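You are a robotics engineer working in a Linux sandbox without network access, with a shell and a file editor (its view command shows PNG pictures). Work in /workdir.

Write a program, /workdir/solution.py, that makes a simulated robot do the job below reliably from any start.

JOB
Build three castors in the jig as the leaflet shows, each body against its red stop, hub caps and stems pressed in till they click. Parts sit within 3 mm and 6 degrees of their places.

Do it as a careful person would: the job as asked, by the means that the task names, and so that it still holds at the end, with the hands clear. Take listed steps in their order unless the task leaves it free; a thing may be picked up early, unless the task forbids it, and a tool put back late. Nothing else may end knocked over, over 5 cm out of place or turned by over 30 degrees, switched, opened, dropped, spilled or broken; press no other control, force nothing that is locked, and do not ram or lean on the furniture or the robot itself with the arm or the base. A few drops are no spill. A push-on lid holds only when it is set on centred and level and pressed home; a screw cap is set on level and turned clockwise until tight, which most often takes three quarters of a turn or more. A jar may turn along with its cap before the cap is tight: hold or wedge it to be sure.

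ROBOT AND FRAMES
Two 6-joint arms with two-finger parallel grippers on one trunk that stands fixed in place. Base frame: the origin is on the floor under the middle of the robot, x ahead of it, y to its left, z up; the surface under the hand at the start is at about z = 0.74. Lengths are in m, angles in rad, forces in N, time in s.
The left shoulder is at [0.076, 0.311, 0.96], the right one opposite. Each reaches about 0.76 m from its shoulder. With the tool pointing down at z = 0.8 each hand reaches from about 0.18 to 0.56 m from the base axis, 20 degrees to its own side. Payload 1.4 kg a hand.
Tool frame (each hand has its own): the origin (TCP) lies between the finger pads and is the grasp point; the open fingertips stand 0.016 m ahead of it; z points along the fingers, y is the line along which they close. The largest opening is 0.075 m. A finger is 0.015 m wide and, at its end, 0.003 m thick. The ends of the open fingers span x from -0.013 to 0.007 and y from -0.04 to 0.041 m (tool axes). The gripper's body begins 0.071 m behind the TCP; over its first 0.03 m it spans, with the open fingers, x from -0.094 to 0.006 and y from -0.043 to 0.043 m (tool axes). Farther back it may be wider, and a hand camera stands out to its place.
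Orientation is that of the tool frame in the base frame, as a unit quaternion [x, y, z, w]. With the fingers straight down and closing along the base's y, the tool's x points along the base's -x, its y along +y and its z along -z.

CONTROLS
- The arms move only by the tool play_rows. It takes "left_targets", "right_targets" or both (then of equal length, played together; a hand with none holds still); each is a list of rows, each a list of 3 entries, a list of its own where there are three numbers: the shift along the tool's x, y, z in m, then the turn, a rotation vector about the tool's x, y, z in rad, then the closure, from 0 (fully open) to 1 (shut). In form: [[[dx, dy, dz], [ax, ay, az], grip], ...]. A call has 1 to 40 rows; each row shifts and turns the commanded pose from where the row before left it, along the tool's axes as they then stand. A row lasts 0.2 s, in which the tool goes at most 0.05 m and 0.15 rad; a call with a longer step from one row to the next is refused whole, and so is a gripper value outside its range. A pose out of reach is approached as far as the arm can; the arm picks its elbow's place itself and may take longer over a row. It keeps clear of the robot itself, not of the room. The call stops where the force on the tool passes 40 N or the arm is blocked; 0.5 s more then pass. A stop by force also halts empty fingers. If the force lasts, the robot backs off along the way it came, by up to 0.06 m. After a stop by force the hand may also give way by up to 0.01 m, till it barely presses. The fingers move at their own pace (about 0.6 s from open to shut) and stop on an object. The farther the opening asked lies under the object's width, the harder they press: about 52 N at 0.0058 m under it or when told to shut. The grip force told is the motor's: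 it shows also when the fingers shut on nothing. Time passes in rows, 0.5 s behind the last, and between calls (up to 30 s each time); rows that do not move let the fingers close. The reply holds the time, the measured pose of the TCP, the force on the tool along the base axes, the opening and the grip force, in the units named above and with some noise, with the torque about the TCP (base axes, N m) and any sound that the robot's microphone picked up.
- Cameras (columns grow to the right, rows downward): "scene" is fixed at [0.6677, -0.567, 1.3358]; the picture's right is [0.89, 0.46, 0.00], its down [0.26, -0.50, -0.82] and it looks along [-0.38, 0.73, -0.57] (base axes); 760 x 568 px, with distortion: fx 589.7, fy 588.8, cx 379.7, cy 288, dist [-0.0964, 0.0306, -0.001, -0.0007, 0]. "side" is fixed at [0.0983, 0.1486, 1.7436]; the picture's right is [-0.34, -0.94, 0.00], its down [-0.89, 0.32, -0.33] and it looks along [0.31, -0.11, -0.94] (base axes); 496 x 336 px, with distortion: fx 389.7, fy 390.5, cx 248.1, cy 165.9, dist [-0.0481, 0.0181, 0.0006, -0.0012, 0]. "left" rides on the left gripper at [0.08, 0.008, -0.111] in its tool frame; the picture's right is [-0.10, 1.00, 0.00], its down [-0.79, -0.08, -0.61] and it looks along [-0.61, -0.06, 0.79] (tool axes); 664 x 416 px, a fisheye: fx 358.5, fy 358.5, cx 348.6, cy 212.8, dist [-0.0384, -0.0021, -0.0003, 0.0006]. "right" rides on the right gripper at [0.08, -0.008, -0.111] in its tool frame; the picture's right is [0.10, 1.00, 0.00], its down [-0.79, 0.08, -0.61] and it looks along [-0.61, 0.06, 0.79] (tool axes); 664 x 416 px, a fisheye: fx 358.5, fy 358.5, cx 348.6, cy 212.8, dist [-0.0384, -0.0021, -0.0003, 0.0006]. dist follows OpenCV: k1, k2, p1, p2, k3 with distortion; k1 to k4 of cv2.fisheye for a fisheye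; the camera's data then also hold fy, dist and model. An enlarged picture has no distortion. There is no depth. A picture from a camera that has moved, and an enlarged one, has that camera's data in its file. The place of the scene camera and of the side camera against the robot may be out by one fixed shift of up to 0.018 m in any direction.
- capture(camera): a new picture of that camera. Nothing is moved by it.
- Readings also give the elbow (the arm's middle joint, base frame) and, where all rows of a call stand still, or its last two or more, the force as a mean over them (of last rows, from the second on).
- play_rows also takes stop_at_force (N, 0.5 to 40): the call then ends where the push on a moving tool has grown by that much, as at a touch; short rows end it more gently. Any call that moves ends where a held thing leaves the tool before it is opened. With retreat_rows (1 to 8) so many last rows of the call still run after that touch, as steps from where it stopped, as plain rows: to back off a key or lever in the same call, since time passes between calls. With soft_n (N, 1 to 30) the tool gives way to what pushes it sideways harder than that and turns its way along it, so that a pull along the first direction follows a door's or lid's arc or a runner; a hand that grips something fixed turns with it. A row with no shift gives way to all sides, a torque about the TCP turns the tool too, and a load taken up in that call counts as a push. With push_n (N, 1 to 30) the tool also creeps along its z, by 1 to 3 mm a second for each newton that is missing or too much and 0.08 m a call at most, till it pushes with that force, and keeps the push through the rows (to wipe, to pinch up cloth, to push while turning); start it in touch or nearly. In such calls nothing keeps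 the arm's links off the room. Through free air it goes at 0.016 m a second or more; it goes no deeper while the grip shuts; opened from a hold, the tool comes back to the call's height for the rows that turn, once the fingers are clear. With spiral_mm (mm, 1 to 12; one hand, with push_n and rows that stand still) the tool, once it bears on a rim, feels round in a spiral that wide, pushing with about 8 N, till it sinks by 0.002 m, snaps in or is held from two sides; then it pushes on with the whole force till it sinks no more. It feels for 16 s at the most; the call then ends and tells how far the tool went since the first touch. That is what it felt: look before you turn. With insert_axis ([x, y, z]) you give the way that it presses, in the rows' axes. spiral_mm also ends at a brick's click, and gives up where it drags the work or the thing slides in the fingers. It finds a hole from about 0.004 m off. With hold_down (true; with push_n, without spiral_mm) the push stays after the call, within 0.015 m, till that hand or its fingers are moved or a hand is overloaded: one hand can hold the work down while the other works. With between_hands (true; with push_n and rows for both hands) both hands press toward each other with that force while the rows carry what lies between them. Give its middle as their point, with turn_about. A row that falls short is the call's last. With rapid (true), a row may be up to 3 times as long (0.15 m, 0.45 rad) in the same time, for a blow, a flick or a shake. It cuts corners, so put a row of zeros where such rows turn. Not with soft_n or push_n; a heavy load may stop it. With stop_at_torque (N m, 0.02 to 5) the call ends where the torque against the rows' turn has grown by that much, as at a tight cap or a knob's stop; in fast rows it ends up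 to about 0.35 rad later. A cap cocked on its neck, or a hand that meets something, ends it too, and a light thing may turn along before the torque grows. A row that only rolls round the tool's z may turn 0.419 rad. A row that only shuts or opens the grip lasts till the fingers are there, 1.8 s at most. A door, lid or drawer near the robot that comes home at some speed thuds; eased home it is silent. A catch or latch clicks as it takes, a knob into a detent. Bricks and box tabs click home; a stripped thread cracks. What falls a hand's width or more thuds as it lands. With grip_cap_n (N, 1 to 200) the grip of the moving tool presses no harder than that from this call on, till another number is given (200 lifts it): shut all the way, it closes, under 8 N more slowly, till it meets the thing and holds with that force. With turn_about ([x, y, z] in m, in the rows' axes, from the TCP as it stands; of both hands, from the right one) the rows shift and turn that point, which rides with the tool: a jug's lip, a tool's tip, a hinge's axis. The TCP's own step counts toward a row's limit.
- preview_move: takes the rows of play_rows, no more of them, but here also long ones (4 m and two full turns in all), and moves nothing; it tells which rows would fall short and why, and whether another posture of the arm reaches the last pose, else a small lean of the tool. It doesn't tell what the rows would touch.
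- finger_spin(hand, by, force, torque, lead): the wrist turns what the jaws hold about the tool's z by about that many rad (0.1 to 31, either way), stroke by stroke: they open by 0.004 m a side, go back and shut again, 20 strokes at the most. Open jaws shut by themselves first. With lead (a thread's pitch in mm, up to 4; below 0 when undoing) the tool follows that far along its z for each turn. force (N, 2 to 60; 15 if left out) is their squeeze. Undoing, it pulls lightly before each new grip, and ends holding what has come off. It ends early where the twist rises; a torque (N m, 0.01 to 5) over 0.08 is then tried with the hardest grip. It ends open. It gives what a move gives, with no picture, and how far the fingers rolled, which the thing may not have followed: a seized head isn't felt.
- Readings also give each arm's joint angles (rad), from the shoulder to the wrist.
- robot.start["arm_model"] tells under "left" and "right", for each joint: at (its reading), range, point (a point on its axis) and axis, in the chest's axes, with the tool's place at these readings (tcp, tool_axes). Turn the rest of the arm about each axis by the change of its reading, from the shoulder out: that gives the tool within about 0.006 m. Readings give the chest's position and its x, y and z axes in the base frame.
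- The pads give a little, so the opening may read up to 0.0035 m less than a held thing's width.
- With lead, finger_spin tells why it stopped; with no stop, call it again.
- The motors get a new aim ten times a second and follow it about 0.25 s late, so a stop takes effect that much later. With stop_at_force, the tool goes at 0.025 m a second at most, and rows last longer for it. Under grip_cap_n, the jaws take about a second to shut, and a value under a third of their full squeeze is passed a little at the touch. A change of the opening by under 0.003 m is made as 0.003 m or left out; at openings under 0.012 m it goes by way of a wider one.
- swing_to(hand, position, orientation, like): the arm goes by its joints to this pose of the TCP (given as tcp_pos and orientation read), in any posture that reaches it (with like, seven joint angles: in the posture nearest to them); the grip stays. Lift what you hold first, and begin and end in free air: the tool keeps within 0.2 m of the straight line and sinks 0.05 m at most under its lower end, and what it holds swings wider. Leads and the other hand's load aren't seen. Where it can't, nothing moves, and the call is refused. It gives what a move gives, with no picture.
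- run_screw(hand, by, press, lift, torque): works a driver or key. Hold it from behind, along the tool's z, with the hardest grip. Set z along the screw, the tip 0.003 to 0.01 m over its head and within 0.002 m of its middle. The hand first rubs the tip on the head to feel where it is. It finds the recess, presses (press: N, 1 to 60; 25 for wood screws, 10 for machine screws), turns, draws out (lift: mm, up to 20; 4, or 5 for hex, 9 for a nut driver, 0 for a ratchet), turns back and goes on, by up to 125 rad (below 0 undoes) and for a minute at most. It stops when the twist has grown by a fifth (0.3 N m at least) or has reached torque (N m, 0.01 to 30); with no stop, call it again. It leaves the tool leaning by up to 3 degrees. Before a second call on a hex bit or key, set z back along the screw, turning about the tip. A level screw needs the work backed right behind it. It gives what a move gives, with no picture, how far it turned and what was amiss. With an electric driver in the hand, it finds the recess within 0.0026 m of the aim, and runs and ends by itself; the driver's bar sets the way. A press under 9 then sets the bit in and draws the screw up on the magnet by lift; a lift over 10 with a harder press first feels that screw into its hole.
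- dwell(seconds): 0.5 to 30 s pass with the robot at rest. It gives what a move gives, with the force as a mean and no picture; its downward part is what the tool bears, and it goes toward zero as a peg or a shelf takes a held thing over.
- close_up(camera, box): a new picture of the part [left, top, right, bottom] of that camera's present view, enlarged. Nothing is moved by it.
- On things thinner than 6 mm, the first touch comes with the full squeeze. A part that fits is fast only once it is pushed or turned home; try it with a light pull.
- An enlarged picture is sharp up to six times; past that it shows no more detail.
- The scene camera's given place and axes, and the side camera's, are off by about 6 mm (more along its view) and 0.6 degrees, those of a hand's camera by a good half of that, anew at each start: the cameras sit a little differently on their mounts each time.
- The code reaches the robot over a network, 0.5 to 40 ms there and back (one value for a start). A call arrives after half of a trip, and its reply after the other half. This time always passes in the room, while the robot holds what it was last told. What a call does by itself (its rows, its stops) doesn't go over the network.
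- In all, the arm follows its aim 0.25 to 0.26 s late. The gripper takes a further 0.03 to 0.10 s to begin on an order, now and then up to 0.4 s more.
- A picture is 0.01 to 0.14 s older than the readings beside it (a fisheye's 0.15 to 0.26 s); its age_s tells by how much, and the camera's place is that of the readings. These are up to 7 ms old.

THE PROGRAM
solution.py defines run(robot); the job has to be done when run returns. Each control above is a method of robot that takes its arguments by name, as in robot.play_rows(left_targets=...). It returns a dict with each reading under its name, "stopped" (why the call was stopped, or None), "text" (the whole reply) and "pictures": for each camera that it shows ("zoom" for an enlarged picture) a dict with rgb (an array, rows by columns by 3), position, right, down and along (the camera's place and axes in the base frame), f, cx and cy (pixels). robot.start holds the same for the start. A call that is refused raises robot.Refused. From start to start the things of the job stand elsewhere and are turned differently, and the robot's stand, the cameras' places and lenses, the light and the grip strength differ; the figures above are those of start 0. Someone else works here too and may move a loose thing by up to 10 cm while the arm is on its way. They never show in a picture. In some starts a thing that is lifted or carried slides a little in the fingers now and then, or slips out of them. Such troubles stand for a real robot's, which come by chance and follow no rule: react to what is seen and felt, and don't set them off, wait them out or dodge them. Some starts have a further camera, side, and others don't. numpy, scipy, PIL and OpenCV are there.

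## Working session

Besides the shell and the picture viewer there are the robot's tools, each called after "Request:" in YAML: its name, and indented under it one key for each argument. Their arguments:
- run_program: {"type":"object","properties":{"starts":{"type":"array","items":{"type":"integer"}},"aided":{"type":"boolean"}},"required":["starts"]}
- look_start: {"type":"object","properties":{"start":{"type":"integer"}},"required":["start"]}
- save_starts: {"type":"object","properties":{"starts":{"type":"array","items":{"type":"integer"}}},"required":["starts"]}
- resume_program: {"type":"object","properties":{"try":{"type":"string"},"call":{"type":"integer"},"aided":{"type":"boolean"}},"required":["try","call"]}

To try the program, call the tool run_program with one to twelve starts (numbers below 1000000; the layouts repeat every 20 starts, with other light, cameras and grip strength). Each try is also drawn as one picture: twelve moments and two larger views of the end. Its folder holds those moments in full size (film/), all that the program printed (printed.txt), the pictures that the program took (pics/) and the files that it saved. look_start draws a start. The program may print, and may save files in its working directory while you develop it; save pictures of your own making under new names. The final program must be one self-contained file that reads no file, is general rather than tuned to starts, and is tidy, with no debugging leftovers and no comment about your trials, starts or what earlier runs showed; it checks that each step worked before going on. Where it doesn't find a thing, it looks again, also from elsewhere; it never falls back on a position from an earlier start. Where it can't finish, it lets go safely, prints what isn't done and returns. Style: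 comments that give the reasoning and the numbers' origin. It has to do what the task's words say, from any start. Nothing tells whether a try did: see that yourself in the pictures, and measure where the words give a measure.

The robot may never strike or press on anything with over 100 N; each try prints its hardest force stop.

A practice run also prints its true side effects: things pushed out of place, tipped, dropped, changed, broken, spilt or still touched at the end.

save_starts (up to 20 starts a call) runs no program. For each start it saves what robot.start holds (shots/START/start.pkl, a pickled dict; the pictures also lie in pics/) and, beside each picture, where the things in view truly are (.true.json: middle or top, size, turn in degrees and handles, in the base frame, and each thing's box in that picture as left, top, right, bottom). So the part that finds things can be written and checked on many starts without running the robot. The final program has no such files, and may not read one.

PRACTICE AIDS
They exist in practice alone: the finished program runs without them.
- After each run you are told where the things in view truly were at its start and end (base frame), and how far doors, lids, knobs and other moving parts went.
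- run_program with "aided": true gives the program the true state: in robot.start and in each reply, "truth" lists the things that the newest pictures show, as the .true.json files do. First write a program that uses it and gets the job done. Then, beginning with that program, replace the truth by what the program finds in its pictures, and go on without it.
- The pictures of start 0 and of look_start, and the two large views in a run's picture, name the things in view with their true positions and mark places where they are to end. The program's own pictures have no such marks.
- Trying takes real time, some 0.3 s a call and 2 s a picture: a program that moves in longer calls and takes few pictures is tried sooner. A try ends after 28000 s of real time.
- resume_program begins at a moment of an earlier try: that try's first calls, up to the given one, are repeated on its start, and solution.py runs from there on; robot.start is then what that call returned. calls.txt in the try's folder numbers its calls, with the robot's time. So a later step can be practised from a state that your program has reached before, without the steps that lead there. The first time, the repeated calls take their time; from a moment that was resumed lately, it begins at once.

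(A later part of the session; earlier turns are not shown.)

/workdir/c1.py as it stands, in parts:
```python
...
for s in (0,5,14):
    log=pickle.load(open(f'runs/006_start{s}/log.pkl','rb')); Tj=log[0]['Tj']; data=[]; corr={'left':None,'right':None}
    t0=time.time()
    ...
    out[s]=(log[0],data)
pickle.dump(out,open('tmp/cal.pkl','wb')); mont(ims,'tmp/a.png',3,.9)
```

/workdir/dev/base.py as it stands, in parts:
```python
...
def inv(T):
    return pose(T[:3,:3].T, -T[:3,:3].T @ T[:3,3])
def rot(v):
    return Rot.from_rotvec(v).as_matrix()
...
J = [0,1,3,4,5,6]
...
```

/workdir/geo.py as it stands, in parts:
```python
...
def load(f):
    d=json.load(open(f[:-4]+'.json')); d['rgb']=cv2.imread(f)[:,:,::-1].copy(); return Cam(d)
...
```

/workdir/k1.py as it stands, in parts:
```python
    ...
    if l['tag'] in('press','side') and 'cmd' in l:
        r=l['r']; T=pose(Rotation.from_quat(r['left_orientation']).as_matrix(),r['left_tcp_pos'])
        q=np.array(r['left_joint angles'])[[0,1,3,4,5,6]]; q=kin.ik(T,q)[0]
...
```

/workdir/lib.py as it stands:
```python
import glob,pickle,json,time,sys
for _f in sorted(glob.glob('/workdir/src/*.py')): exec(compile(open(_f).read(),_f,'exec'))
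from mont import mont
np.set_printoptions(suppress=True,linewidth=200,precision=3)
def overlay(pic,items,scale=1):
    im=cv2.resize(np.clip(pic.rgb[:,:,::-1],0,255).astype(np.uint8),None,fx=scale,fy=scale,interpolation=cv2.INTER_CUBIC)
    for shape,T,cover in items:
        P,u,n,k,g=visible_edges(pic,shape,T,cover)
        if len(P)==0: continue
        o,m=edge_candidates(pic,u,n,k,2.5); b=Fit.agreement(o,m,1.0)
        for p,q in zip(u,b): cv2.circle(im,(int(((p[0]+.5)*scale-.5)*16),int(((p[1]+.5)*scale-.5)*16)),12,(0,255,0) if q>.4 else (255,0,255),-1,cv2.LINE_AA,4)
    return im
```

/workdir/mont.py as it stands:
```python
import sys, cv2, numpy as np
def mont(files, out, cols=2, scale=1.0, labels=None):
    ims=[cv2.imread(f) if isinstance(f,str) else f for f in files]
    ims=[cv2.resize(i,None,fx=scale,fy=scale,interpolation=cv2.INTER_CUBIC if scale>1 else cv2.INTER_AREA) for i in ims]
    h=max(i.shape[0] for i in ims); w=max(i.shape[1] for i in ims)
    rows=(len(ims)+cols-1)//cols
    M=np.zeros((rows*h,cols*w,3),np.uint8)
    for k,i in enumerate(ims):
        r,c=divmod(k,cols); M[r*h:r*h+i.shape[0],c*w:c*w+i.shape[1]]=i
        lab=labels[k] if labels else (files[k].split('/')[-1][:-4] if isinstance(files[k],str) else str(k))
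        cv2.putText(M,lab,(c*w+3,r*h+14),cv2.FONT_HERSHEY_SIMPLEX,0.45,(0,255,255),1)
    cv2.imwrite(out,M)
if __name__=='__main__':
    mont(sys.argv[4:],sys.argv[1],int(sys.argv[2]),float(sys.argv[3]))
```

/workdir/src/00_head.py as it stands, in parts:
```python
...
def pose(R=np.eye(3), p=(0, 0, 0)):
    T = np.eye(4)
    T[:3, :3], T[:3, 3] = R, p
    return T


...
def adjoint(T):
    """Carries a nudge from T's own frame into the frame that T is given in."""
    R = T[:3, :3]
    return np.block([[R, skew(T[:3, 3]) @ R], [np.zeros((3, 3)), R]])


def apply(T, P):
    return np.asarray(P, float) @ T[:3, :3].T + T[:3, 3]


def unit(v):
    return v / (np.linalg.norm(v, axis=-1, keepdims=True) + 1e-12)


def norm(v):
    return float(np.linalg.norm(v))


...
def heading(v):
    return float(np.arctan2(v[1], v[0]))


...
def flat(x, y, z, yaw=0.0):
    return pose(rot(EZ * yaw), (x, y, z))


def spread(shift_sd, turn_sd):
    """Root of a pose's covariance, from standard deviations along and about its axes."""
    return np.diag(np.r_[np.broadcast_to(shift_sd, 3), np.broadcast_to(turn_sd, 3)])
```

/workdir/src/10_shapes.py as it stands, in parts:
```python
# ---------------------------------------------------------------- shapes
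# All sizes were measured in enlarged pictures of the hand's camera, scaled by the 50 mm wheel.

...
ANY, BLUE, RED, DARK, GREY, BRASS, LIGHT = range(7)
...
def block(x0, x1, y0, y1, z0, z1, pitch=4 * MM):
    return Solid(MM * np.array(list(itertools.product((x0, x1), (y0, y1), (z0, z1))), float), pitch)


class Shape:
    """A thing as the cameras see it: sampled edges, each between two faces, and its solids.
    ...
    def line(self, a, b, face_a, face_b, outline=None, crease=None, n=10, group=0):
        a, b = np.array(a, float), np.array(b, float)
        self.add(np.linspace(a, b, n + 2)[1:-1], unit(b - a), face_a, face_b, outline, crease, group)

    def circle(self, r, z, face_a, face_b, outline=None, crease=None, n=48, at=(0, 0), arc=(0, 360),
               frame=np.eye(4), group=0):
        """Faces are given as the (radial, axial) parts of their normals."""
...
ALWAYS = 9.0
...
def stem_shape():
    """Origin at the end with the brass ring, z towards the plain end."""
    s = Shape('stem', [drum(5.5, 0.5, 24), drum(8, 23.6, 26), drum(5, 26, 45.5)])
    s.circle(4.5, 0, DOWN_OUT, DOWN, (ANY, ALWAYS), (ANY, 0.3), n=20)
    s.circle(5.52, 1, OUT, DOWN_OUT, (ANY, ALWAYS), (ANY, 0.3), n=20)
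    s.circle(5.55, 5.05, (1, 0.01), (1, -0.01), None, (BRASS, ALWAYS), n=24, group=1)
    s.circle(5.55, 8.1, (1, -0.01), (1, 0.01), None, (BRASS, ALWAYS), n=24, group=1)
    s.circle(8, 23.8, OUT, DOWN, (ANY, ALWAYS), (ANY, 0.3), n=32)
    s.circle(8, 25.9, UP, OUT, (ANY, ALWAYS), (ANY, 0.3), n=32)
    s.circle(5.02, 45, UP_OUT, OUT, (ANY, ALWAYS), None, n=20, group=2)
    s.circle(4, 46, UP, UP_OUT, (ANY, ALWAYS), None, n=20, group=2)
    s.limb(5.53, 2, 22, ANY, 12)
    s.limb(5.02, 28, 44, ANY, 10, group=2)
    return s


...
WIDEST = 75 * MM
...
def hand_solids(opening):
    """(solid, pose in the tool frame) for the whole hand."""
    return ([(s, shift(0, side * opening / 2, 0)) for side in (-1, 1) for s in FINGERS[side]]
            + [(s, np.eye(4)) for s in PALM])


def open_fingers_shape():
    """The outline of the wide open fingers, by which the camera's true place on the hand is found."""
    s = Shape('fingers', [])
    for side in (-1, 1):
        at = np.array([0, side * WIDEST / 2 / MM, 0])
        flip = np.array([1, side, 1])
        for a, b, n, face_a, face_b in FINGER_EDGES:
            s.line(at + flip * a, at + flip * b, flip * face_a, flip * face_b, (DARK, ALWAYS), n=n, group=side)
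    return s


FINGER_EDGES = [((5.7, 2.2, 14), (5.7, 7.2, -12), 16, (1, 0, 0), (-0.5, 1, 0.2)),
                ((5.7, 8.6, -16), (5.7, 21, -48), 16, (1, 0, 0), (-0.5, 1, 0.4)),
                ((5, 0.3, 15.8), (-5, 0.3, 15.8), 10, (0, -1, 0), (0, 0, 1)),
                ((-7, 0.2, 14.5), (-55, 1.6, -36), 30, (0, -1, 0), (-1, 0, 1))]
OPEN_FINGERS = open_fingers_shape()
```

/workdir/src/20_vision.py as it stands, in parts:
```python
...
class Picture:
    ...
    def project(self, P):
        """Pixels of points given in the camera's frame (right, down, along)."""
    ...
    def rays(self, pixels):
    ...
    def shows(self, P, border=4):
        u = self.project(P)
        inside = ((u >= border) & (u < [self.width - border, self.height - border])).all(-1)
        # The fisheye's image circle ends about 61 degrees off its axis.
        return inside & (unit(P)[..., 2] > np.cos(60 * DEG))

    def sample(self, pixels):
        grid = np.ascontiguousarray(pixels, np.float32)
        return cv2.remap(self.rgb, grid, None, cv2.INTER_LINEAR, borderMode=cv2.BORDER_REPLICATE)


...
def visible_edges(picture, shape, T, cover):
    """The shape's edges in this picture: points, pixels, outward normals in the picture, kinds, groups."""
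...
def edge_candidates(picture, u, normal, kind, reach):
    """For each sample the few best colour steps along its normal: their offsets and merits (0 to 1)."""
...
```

View /workdir/tmp/m.png

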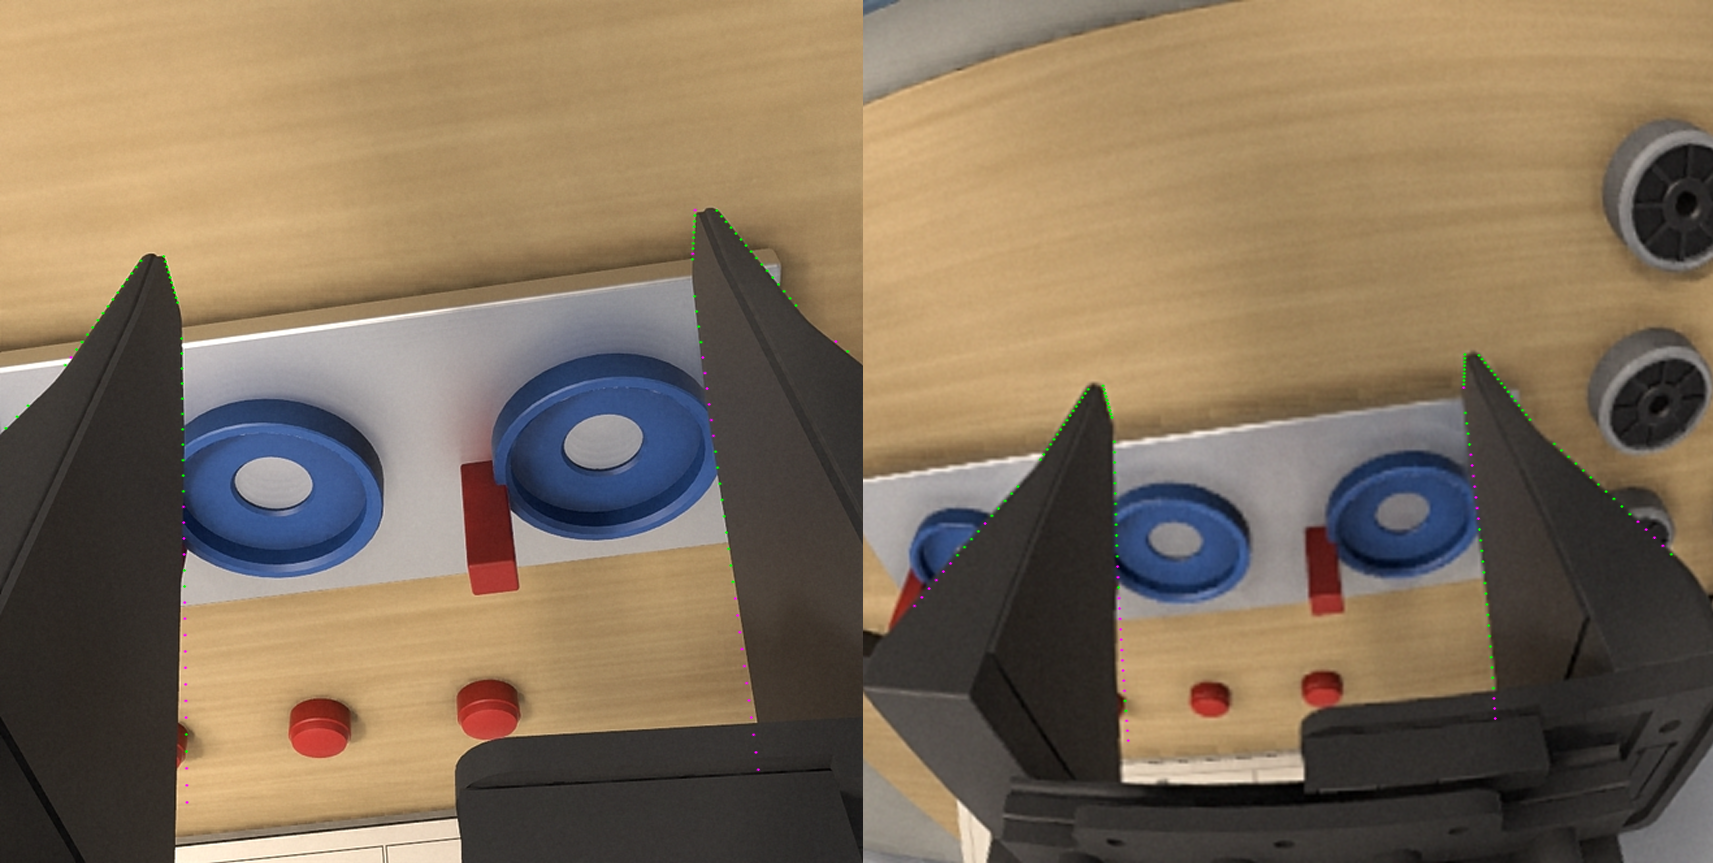

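```bash
cd /workdir && cat > f3.py <<'E'
exec(open('lib.py').read())
from scipy.optimize import least_squares
D=[]
for s in range(20):
    st=pickle.load(open(f'shots/{s}/start.pkl','rb'))
    for side in('left','right'):
        pic=Picture(st['pictures'][side]); T=pose(Rotation.from_quat(st[side+'_orientation']).as_matrix(),st[side+'_tcp_pos'])
        D.append((s,side,pic,inv(T)@pic.read_pose))
E0=[((5.7, 2.2, 14), (5.7, 7.2, -12), 16, (1, 0, 0), (-0.5, 1, 0.2)),
    ((5.7, 8.6, -16), (5.7, 17, -38), 12, (1, 0, 0), (-0.5, 1, 0.4)),
    ((5, 0.3, 15.8), (-5, 0.3, 15.8), 10, (0, -1, 0), (0, 0, 1)),
    ((-7, 0.2, 14.5), (-28, 0.5, -8), 20, (0, -1, 0), (-1, 0, 1))]
FINGER_EDGES=E0
for it in range(4):
    S=open_fingers_shape(); G=[]; res={}
    for s,side,pic,X in D:
        f=Fit([pic],S,inv(X),adjoint(X)@spread(3*MM,.3*DEG))
        g=gap(X,inv(f.T)); d=gap(inv(X),f.T); G.append(np.r_[d*1e3,f.share,side=='left'])
        P,u,n,k,gr=visible_edges(pic,S,f.T,()); o,m=edge_candidates(pic,u,n,k,2.5)
        Jy=((pic.project(apply(f.T,P+np.outer(gr,EY)*1e-4))-u)*n).sum(1)/.1
        for p,oo,mm,j in zip(P,o[:,0],m[:,0],Jy):
            if mm>.5: res.setdefault((round(p[0]*1e3,1),round(p[2]*1e3,1)),[]).append(oo/j)
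    G=np.array(G); ok=G[:,6]>.5
    print(it,ok.sum(),'mean',G[ok].mean(0),'sd',G[ok].std(0))
    for lr in(0,1): print('   ',G[ok&(G[:,7]==lr)].mean(0))
    new=[]
    for a,b,n,fa,fb in FINGER_EDGES:
        a=np.array(a,float);b=np.array(b,float); pts=np.linspace(a,b,n+2)[1:-1]; t=np.linspace(0,1,n+2)[1:-1]
        r=np.array([np.median(res.get((round(p[0],1),round(p[2],1)),[np.nan])) for p in pts]); k=np.isfinite(r)
        c=np.polyfit(t[k],r[k],1); a[1]+=c[1]; b[1]+=c[1]+c[0]; new.append((a,b,n,fa,fb))
        if it==3: print(a,b,np.round(r,1))
    FINGER_EDGES=new
print(np.round(G[:,6],2))
E
python3 f3.py
```

```text
0 40 mean [ 1.015 -0.415  0.231  2.192 -4.684  0.159  0.773  0.5  ] sd [2.376 2.592 3.044 3.654 2.291 2.377 0.118 0.5  ]
    [ 1.422 -0.191  0.776  0.534 -4.133 -0.153  0.804  0.   ]
    [ 0.607 -0.64  -0.315  3.85  -5.235  0.472  0.742  1.   ]
1 40 mean [ 1.049 -0.418  0.27   2.181 -2.479  0.2    0.794  0.5  ] sd [2.366 2.587 3.038 3.671 2.129 2.466 0.122 0.5  ]
    [ 1.457 -0.195  0.804  0.506 -2.006 -0.269  0.827  0.   ]
    [ 0.64  -0.641 -0.263  3.856 -2.952  0.669  0.762  1.   ]
2 40 mean [ 1.069 -0.419  0.285  2.177 -1.281  0.207  0.794  0.5  ] sd [2.366 2.588 3.035 3.661 2.139 2.434 0.122 0.5  ]
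    [ 1.478 -0.194  0.822  0.529 -0.768 -0.256  0.826  0.   ]
    [ 0.66  -0.643 -0.252  3.824 -1.793  0.669  0.762  1.   ]
3 40 mean [ 1.081 -0.419  0.297  2.149 -0.607  0.227  0.794  0.5  ] sd [2.366 2.588 3.033 3.677 2.145 2.418 0.122 0.5  ]
    [ 1.492 -0.193  0.833  0.505 -0.074 -0.221  0.826  0.   ]
    [ 0.671 -0.644 -0.239  3.793 -1.14   0.676  0.762  1.   ]
[ 5.7    2.287 14.   ] [  5.7     6.892 -12.   ] [-0.1  0.  -0.   0.  -0.  -0.  -0.  -0.  -0.   0.   0.  -0.  -0.  -0.  -0.   0. ]
[  5.7     8.292 -16.   ] [  5.7    17.445 -38.   ] [-0. -0. -0.  0.  0.  0.  0.  0. -0. -0.  0.  0.]
[ 5.     0.449 15.8  ] [-5.     0.229 15.8  ] [ 0.1 -0.  -0.1 -0.  -0.  -0.  -0.   0.   0.   0. ]
[-7.     0.009 14.5  ] [-28.      0.711  -8.   ] [ 0.1  0.1  0.1  0.   0.  -0.  -0.  -0.  -0.1 -0.1 -0.1 -0.1 -0.1 -0.1 -0.  -0.   0.   0.1  0.1  0.2]
[0.67 0.93 0.85 0.9  0.64 0.86 0.97 0.85 0.68 0.8  0.55 0.89 0.78 0.64 0.85 0.64 0.67 0.94 0.74 0.75 0.65 0.89 0.53 0.89 0.57 0.9  0.85 0.9  0.91 0.92 0.9  0.87 0.85 0.67 0.96 0.8  0.78 0.63 0.84
 0.84]
```

```bash
cd /workdir && python3 - <<'E'
import re
s=open('src/10_shapes.py').read()
i=s.index('def open_fingers_shape')
s=s[:i]+'''def open_fingers_shape():
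    """The outline of the wide open fingers, by which the camera's true place on the hand is found."""
    s = Shape('fingers', [])
    outline = [((5.7, 2.3, 14), (5.7, 6.9, -12), (1, 0, 0), (-0.5, 1, 0.2), 16),
               ((5.7, 8.3, -16), (5.7, 17.4, -38), (1, 0, 0), (-0.5, 1, 0.4), 12),
               ((5, 0.45, 15.8), (-5, 0.25, 15.8), (0, -1, 0), (0, 0, 1), 10),
               ((-7, 0, 14.5), (-28, 0.7, -8), (0, -1, 0), (-1, 0, 1), 20)]
    for side in (-1, 1):
        at, flip = EY * side * WIDEST / 2 / MM, np.array([1, side, 1])
        for a, b, face_a, face_b, n in outline:
            s.line(at + flip * a, at + flip * b, flip * face_a, flip * face_b, (DARK, ALWAYS), n=n, group=side)
    return s


OPEN_FINGERS = open_fingers_shape()
'''
open('src/10_shapes.py','w').write(s)
E
cat > f4.py <<'E'
exec(open('lib.py').read())
log=pickle.load(open('runs/005_start0/log.pkl','rb'))
P=[l for l in log if 'pic' in l and l['tag'] in('stem','axle') and l['pic']['rgb'].shape[0]==664]+[l for l in log if l['tag']=='scene']
def g(l): return (255*(l['pic']['rgb'][:,:,::-1]/255.)**0.8).astype(np.uint8)
def fit(im,h=600): return cv2.resize(im,(int(im.shape[1]*h/im.shape[0]),h))
print([l['tag'] for l in P])
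cv2.imwrite('tmp/m.png',np.hstack([fit(g(P[i])) for i in (0,1,2)]))
E
python3 f4.py
```

```text
Traceback (most recent call last):
  File "/workdir/f4.py", line 2, in <module>
    log=pickle.load(open('runs/005_start0/log.pkl','rb'))
                    ~~~~^^^^^^^^^^^^^^^^^^^^^^^^^^^^^^^^
FileNotFoundError: [Errno 2] No such file or directory: 'runs/005_start0/log.pkl'
```

View /workdir/tmp/m.png

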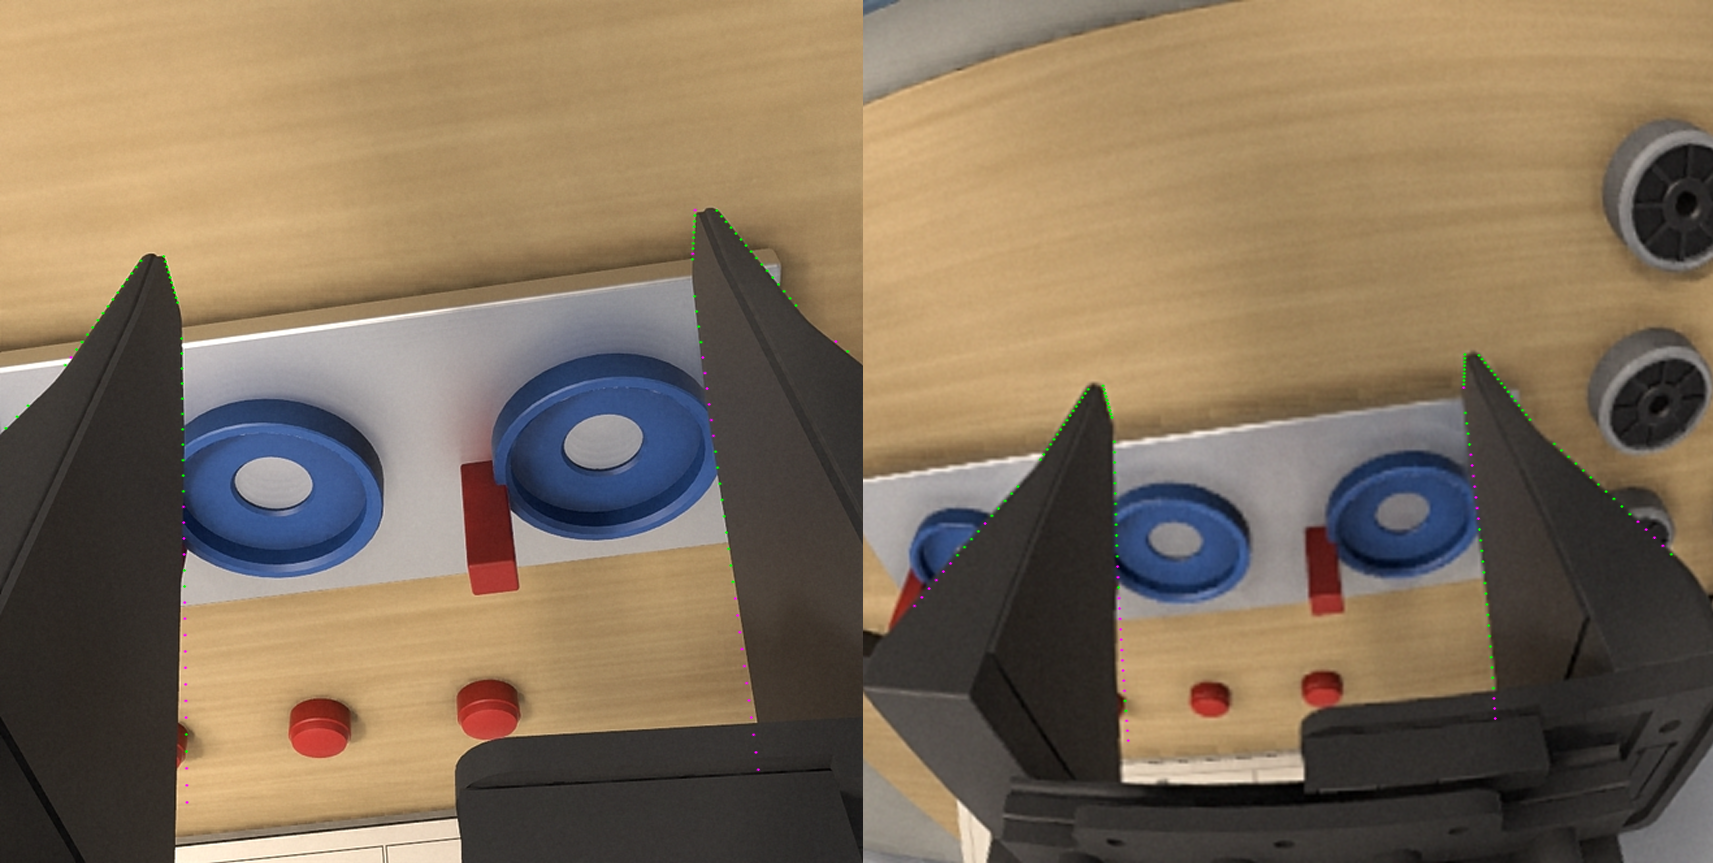

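```bash
cd /workdir && ls runs/005_start0/pics | grep zoom.png | tr '\n' ' '; Z=($(ls runs/005_start0/pics/*zoom.png)); python3 mont.py tmp/m.png 3 0.8 ${Z[6]} ${Z[7]} ${Z[10]}
```

```text
004_zoom.png 008_zoom.png 014_zoom.png 017_zoom.png 022_zoom.png 028_zoom.png 034_zoom.png 041_zoom.png 047_zoom.png 053_zoom.png 
```

View /workdir/tmp/m.png

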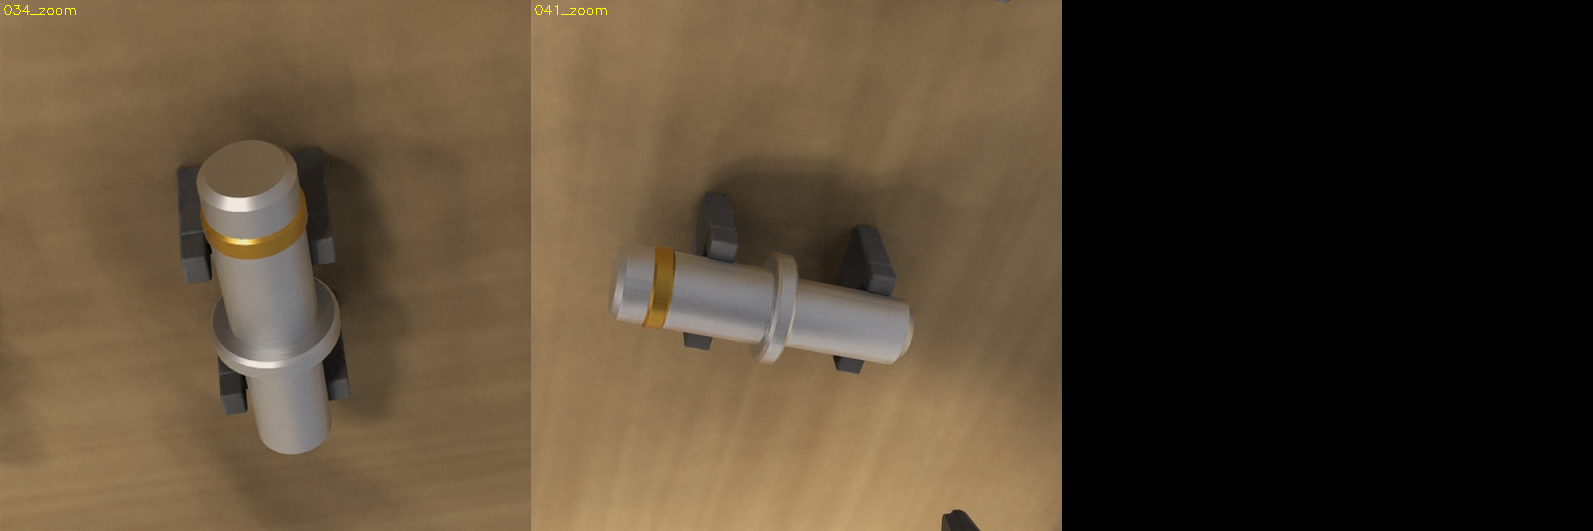

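```bash
cd /workdir && cat >> lib.py <<'E'
def loadpic(path):
    d=json.load(open(path[:-4]+'.json')); d['rgb']=cv2.imread(path)[:,:,::-1].copy(); return Picture(d)
def wire(im,pic,solid,T,col=(0,255,255),scale=1):
    for p in pic.project(apply(T,solid.points)): cv2.circle(im,(int(p[0]*scale),int(p[1]*scale)),1,col,-1)
E
cat > f5.py <<'E'
exec(open('lib.py').read())
ims=[]
for f in ('034','041'):
    pic=loadpic(f'runs/005_start0/pics/{f}_zoom.png')
    best=None
    W=pose(rot(EY*np.pi/2),(0.569,0.351 if f=='034' else 0.296,0.766))
    g=inv(pic.read_pose)@W
    # centre on the picture's stem by hand
    px={'034':(309,218),'041':(105,352)}[f]
    d=norm(g[:3,3]); g[:3,3]=pic.rays(px)*d
    root=spread(2*MM,[.06,.06,1e-4]); root=np.c_[root,np.r_[g[:3,:3].T@unit(g[:3,3])*.008,0,0,0]]
    fit=Fit([pic],STEM,g,root); fit=Fit([pic],STEM,fit.T,root*.3); print(fit.share,fit.count,(pic.read_pose@fit.T)[:3])
    im=overlay(pic,[(STEM,fit.T,())],1.3)
    for z in (12,38):
        for y in (-1,1): wire(im,pic,block(0,17,6.2*y,9.2*y,z,z+4,1*MM),fit.T,scale=1.3)
    ims.append(im)
cv2.imwrite('tmp/m.png',np.hstack(ims))
E
python3 f5.py
```

```text
0.6247731556326368 144 [[ 0.003 -0.028  1.     0.574]
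 [ 0.     1.     0.028  0.35 ]
 [-1.    -0.     0.003  0.767]]
0.5309235893014334 132 [[-0.02  -0.038  0.999  0.566]
 [-0.     0.999  0.038  0.291]
 [-1.     0.    -0.02   0.764]]
```

View /workdir/tmp/m.png

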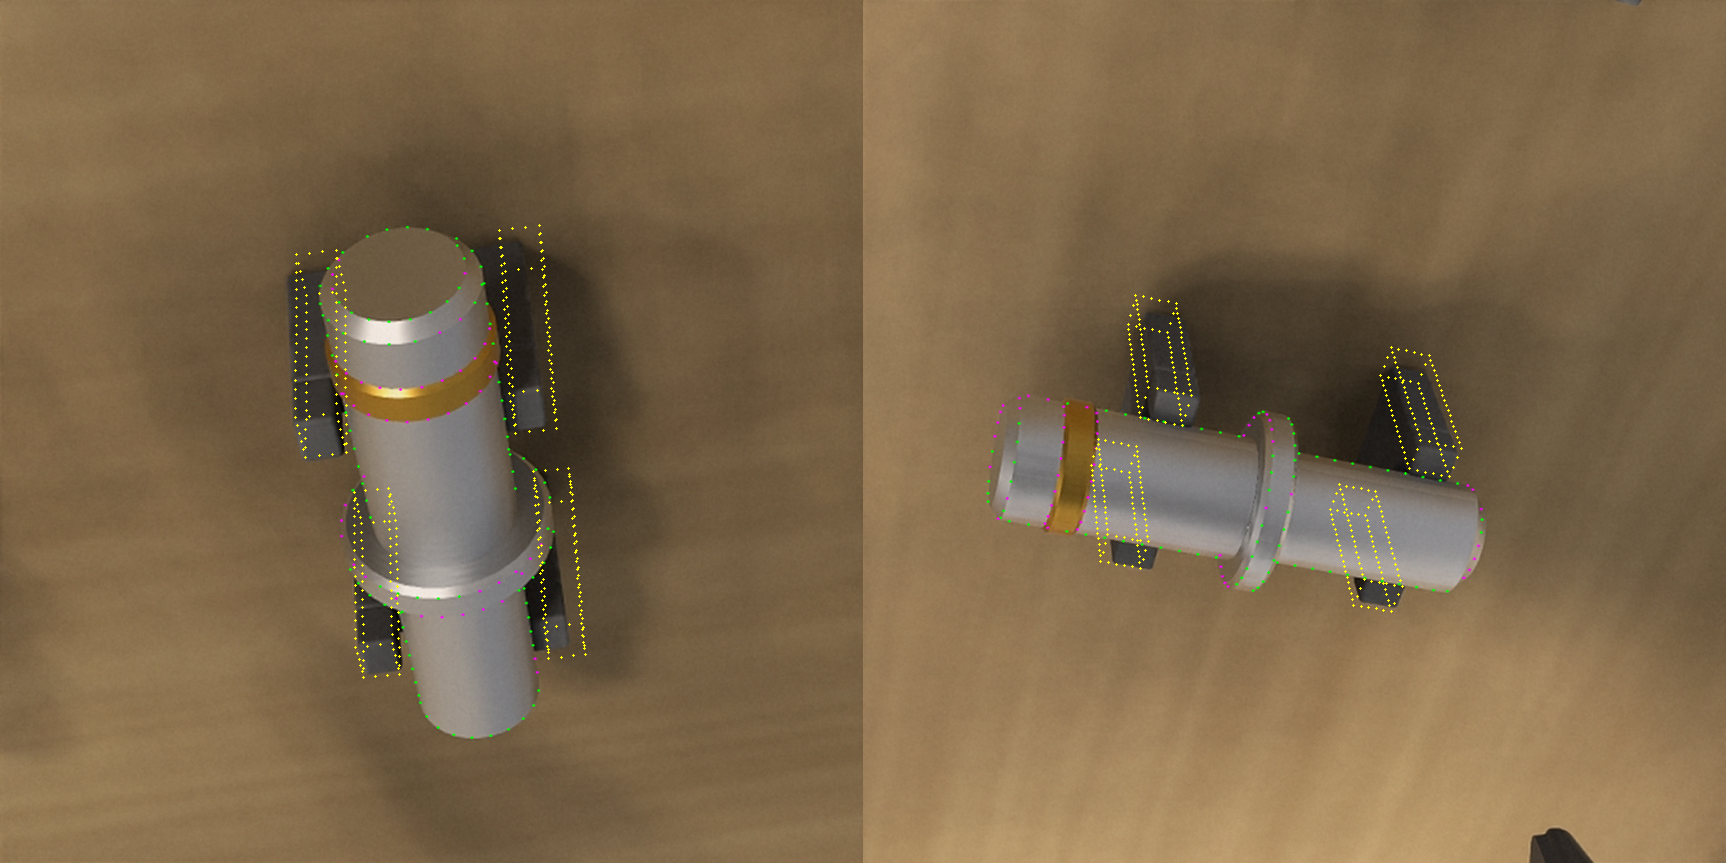

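```bash
cd /workdir && sed -i 's/s.circle(5.55, 5.05, (1, 0.01), (1, -0.01)/s.circle(5.55, 5.05, (1, -0.01), (1, 0.01)/; s/s.circle(5.55, 8.1, (1, -0.01), (1, 0.01)/s.circle(5.55, 8.1, (1, 0.01), (1, -0.01)/' src/10_shapes.py && cat c1.py && cat > f6.py <<'E'
exec(open('lib.py').read())
out=pickle.load(open('tmp/cal.pkl','rb'))
ims=[]
for s,(h,data) in out.items():
    log=pickle.load(open(f'runs/006_start{s}/log.pkl','rb')); pics=[l for l in log if 'pic' in l]
    print(len(pics),len(data))
    xs=np.arange(-300,400,1.25)*MM; ys=np.arange(450,-500,-1.25)*MM
    G=np.stack(list(np.meshgrid(xs,ys))+[np.zeros((len(ys),len(xs)))],-1)
    st=[]
    for l,d in list(zip(pics,data))[:30:2]+list(zip(pics,data))[-12:]:
        if d['share']<.55: continue
        pic=Picture(l['pic']); C=apply(inv(d['Tc']),G); u=pic.project(C); im=pic.sample(u)
        ok=pic.shows(C)&~((u[...,1]>150)&(np.abs(u[...,0]-340)<100+(u[...,1]-150)*1.3)&((np.abs(u[...,0]-348)>70)|(u[...,1]>300)))
        im[~ok]=np.nan; st.append(im.astype(np.float16))
    m=np.nan_to_num(np.nanmedian(np.array(st),0)).astype(np.uint8)[:,:,::-1].copy()
    for x in range(-300,400,100): cv2.line(m,(int((x+300)/1.25),0),(int((x+300)/1.25),15),(0,255,255)); cv2.putText(m,str(x),(int((x+300)/1.25),28),0,.4,(0,255,255))
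    for y in range(-400,500,100): cv2.line(m,(0,int((450-y)/1.25)),(15,int((450-y)/1.25)),(0,255,255)); cv2.putText(m,str(y),(15,int((450-y)/1.25)),0,.4,(0,255,255))
    ims.append(m)
cv2.imwrite('tmp/m.png',np.hstack(ims))
E
python3 f6.py 2>&1 | grep -v Warn
```

```text
exec(open('lib.py').read())
out={}; ims=[]
for s in (0,5,14):
    log=pickle.load(open(f'runs/006_start{s}/log.pkl','rb')); Tj=log[0]['Tj']; data=[]; corr={'left':None,'right':None}
    t0=time.time()
    for i,l in enumerate(log):
        if 'pic' not in l: continue
        p=Picture(l['pic']); side=l['side']
        best=None
        for trial in range(2 if corr[side] is None else 1):
          for c in ([np.eye(4)] if corr[side] is None else [corr[side]])+([nudge(np.r_[0,0,0,np.random.randn(3)*.04]) for _ in range(6)] if corr[side] is None else []):
            G=inv(p.read_pose@c)@Tj
            f=Fit([p],JIG,G,adjoint(inv(G))@spread(4*MM,1.5*DEG))
            if best is None or f.share*f.count>best.share*best.count: best=f
        f=best
        if f.share<.45:
          for _ in range(8):
            G=inv(p.read_pose@nudge(np.r_[0,0,0,np.random.randn(3)*.04]))@Tj; g=Fit([p],JIG,G,adjoint(inv(G))@spread(4*MM,1.5*DEG))
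            if g.share*g.count>f.share*f.count: f=g
        Tc=Tj@inv(f.T)
        if f.share>.45: corr[side]=inv(p.read_pose)@Tc
        A=adjoint(f.T); 
        data.append(dict(side=side,tag=l['tag'],q=l['q'],T=l['T'],read=p.read_pose,Tc=Tc,cov=A@f.cov@A.T,share=f.share,count=f.count,cmd=log[i-1]['cmd'],F=log[i-1]['r']))
        if len(data) in(3,50): ims.append(overlay(p,[(JIG,f.T,())]))
    print(s,time.time()-t0,np.round([d['share'] for d in data],2))
    out[s]=(log[0],data)
pickle.dump(out,open('tmp/cal.pkl','wb')); mont(ims,'tmp/a.png',3,.9)
  m=np.nan_to_num(np.nanmedian(np.array(st),0)).astype(np.uint8)[:,:,::-1].copy()
54 54
54 54
54 54
```

View /workdir/tmp/m.png

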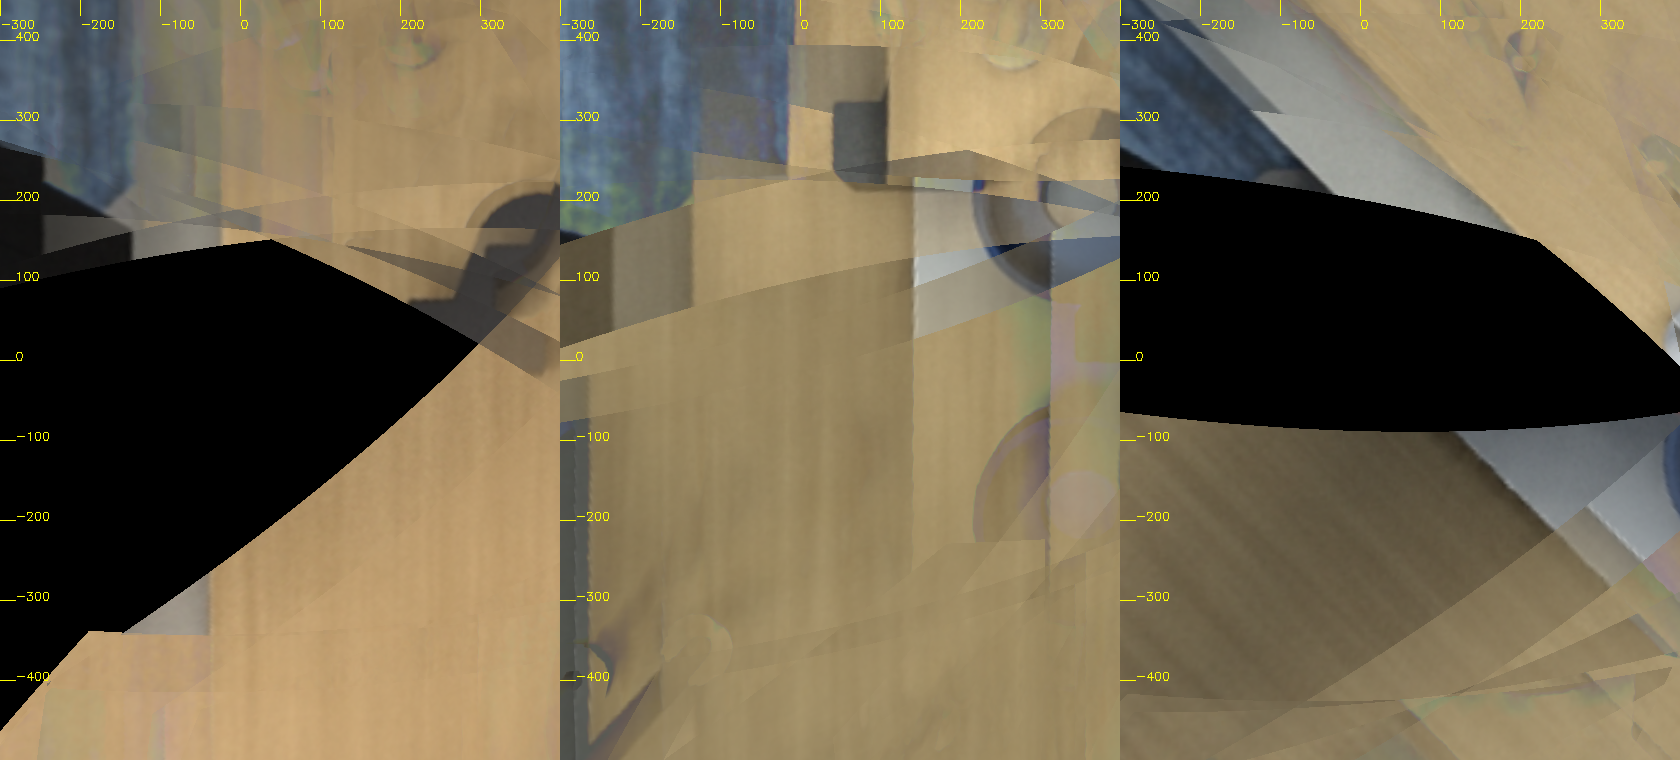

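```bash
cd /workdir && cat > src/25_search.py <<'E'

# ---------------------------------------------------------------- searching

TABLE_Z = 0.74    # in the base frame, as the task gives it; only the first search leans on it


def ground_grid(x0, x1, y0, y1, step, z):
    x, y = np.meshgrid(np.arange(x0, x1, step), np.arange(y0, y1, step))
    return np.stack([x, y, np.full_like(x, z)], -1)


def peaks(score, count, apart):
    """Index pairs of the highest spots of a map, at least so many cells apart."""
    score, out = score.copy(), []
    for _ in range(count):
        i, j = np.unravel_index(np.argmax(score), score.shape)
        out.append((i, j))
        score[max(i - apart, 0):i + apart + 1, max(j - apart, 0):j + apart + 1] = -np.inf
    return out


def find_jig(picture, camera, cover=()):
    """The best Fit of the jig anywhere in a picture whose camera is roughly at this base frame pose."""
    step = 3 * MM
    grid = ground_grid(0.1, 0.9, -0.55, 0.65, step, TABLE_Z + BOARD + PLATE + 6 * MM)
    P = apply(inv(camera), grid)
    colour = np.log(picture.sample(picture.project(P)) + 10)
    blue = np.clip(colour[..., 2] - colour[..., 0], 0, 1) * picture.shows(P)
    r = np.hypot(*np.mgrid[-14:15, -14:15]) * step / MM

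    def mean(low, high):
        band = ((r >= low) & (r < high)).astype(np.float32)
        return cv2.filter2D(blue.astype(np.float32), -1, band / band.sum())

    # A nest is a blue ring, round a bare middle, on a bare plate; a blue floor has neither.
    ring = cv2.dilate(np.clip(mean(13, 28) - 0.75 * mean(33, 42) - 0.25 * mean(0, 8), 0, None), np.ones((3, 3)))
    yaws = np.arange(-90, 90, 4) * DEG
    rows = []
    for yaw in yaws:
        d = np.array([-np.sin(yaw), np.cos(yaw)]) * PITCH / step
        rows.append(sum(np.sqrt(cv2.warpAffine(ring, np.c_[np.eye(2), k * d], ring.shape[::-1])) for k in (-1, 0, 1)))
    rows = np.array(rows)
    fits = []
    for i, j in peaks(rows.max(0), 3, 12):
        for about in (0, np.pi):
            guess = inv(camera) @ flat(*grid[i, j, :2], TABLE_Z + BOARD, yaws[rows[:, i, j].argmax()] + about)
            depth = np.r_[unit(inv(guess)[:3, 3]) * 15 * MM, 0, 0, 0]
            fits.append(Fit([picture], JIG, guess, np.c_[spread(3 * MM, 2.5 * DEG), depth], cover))
    return max(fits, key=lambda f: f.share**2 * f.count)
E
cat > f7.py <<'E'
exec(open('lib.py').read())
ims=[]; J={}
for s in range(20):
    st=pickle.load(open(f'shots/{s}/start.pkl','rb')); line=''; t0=time.time()
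    for cam in('scene','side','left','right'):
        pic=Picture(st['pictures'][cam]); cover=[]
        if cam in('left','right'):
            T=pose(Rotation.from_quat(st[cam+'_orientation']).as_matrix(),st[cam+'_tcp_pos']); cover=[(so,inv(pic.read_pose)@T@P) for so,P in hand_solids(.075)[:7]]
        f=find_jig(pic,pic.read_pose,cover); W=pic.read_pose@f.T; J[s,cam]=(f.T,f.share,f.count)
        line+=' | %.2f %3d (%.3f %.3f %.3f %3.0f)'%(f.share,f.count,*W[:3,3],heading(W[:3,0])/DEG)
    print(s,line,'%.1fs'%(time.time()-t0))
pickle.dump(J,open('tmp/jigs.pkl','wb'))
E
python3 f7.py
```

```text
0  | 0.88 248 (0.461 0.141 0.740  -0) | 0.97 269 (0.475 0.145 0.747  -0) | 0.90 210 (0.500 0.141 0.752   2) | 0.81 202 (0.489 0.150 0.755  -2) 0.7s
1  | 0.94 264 (0.461 0.138 0.742  -0) | 0.48 276 (0.465 0.145 0.746   1) | 0.92 256 (0.461 0.141 0.741  -3) | 0.96 205 (0.446 0.132 0.728   2) 0.7s
2  | 0.85 261 (0.405 0.209 0.733  -0) | 0.94 271 (0.412 0.214 0.746   0) | 0.84 223 (0.403 0.238 0.735  -2) | 0.91 210 (0.417 0.211 0.742  -2) 0.6s
3  | 0.94 264 (0.383 0.205 0.741  -0) | 0.52 271 (0.396 0.214 0.733  -1) | 0.91 268 (0.395 0.216 0.746  -0) | 0.88 253 (0.413 0.227 0.757  -1) 0.7s
4  | 0.20 264 (0.446 0.199 0.743  34) | 0.96 270 (0.388 0.207 0.741  -0) | 0.91 230 (0.409 0.229 0.731   1) | 0.76 247 (0.412 0.208 0.736  -4) 0.6s
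5  | 0.29 266 (0.440 0.352 0.747   1) | 0.95 270 (0.434 0.260 0.743  -1) | 0.90 129 (0.455 0.252 0.757   1) | 0.92 224 (0.406 0.264 0.744   5) 0.7s
6  | 0.95 270 (0.442 0.240 0.742  -1) | 0.44 270 (0.452 0.347 0.737   1) | 0.95 211 (0.429 0.247 0.753   2) | 0.82 231 (0.436 0.274 0.764  -0) 0.7s
7  | 0.95 271 (0.442 0.192 0.742  -0) | 0.55 272 (0.442 0.187 0.742  -0) | 0.94 244 (0.451 0.171 0.758   1) | 0.88 246 (0.460 0.202 0.778  -2) 0.7s
8  | 0.89 261 (0.442 0.120 0.733  -1) | 0.38 270 (0.442 0.111 0.737  -0) | 0.91 219 (0.439 0.104 0.752  -1) | 0.88 195 (0.454 0.106 0.755  -4) 0.7s
9  | 0.94 267 (0.433 0.179 0.747  -1) | 0.91 269 (0.433 0.187 0.743  -0) | 0.91 267 (0.421 0.161 0.731  -1) | 0.91 249 (0.429 0.206 0.757   4) 0.7s
10  | 0.95 272 (0.488 0.128 0.740   0) | 0.96 269 (0.480 0.151 0.738   0) | 0.82 271 (0.439 0.149 0.713  -4) | 0.86 208 (0.476 0.172 0.764   1) 0.7s
11  | 0.95 267 (0.432 0.169 0.747   1) | 0.83 248 (0.442 0.159 0.739  -0) | 0.83 240 (0.442 0.186 0.737  -2) | 0.84 184 (0.455 0.197 0.754   0) 0.7s
12  | 0.91 263 (0.474 0.128 0.743   0) | 0.95 276 (0.477 0.142 0.747   0) | 0.83 218 (0.481 0.157 0.737  -2) | 0.84 203 (0.460 0.163 0.757   1) 0.7s
13  | 0.93 264 (0.412 0.138 0.747   0) | 0.94 270 (0.401 0.149 0.747  -1) | 0.91 270 (0.389 0.136 0.735  -1) | 0.90 246 (0.390 0.132 0.738  -0) 0.7s
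14  | 0.86 263 (0.423 0.142 0.749  45) | 0.91 267 (0.422 0.143 0.745  45) | 0.94 271 (0.435 0.148 0.747  45) | 0.85 179 (0.410 0.172 0.766  50) 0.7s
15  | 0.88 259 (0.388 0.149 0.747  -0) | 0.71 248 (0.396 0.157 0.738   1) | 0.95 272 (0.398 0.140 0.749  -2) | 0.91 231 (0.401 0.149 0.749  -0) 0.8s
16  | 0.86 249 (0.386 0.222 0.736  -0) | 0.96 267 (0.388 0.216 0.741   0) | 0.93 261 (0.381 0.211 0.731  -3) | 0.92 248 (0.387 0.223 0.751   3) 0.7s
17  | 0.94 270 (0.423 0.202 0.736  -1) | 0.14 265 (0.155 -0.291 0.738 179) | 0.93 267 (0.393 0.225 0.745   4) | 0.88 252 (0.395 0.215 0.753  -1) 0.6s
18  | 0.92 266 (0.447 0.169 0.735  -0) | 0.34 277 (0.449 0.184 0.730   2) | 0.87 204 (0.437 0.150 0.750  -2) | 0.91 246 (0.432 0.179 0.743   1) 0.6s
19  | 0.86 259 (0.393 0.283 0.740   0) | 0.96 269 (0.398 0.286 0.744   0) | 0.69 163 (0.404 0.304 0.735   3) | 0.90 243 (0.403 0.311 0.772   0) 0.7s
```

```bash
cd /workdir && cat > f8.py <<'E'
exec(open('lib.py').read())
J=pickle.load(open('tmp/jigs.pkl','rb')); ims=[]
for s,cam in ((1,'scene'),(2,'side'),(5,'side'),(7,'scene'),(14,'scene'),(16,'side'),(17,'scene'),(19,'side')):
    st=pickle.load(open(f'shots/{s}/start.pkl','rb')); pic=Picture(st['pictures'][cam])
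    W=pic.read_pose@J[s,cam][0]; W=flat(*W[:3,3],heading(W[:3,0])); T=inv(pic.read_pose)@W
    k=1.8;G=ground_grid(-.3,.45,-.55,.45,k*MM,0)[::-1]
    m=pic.sample(pic.project(apply(T,G))).astype(np.uint8)[:,:,::-1].copy()
    for x in range(-300,450,100): cv2.line(m,(int((x+300)/k),0),(int((x+300)/k),15),(0,255,255)); cv2.putText(m,str(x),(int((x+300)/k),28),0,.4,(0,255,255))
    for y in range(-500,450,100): cv2.line(m,(0,int((450-y)/k)),(15,int((450-y)/k)),(0,255,255)); cv2.putText(m,str(y),(15,int((450-y)/k)),0,.4,(0,255,255))
    cv2.rectangle(m,(int(120/k),int((450-320)/k)),(int(700/k),int((450+320)/k)),(255,0,255)); cv2.putText(m,str(s),(200,540),0,.7,(0,255,255))
    ims.append(m)
cv2.imwrite('tmp/m.png',np.vstack([np.hstack(ims[:4]),np.hstack(ims[4:])]))
E
python3 f8.py
```

```text
(no output)
```

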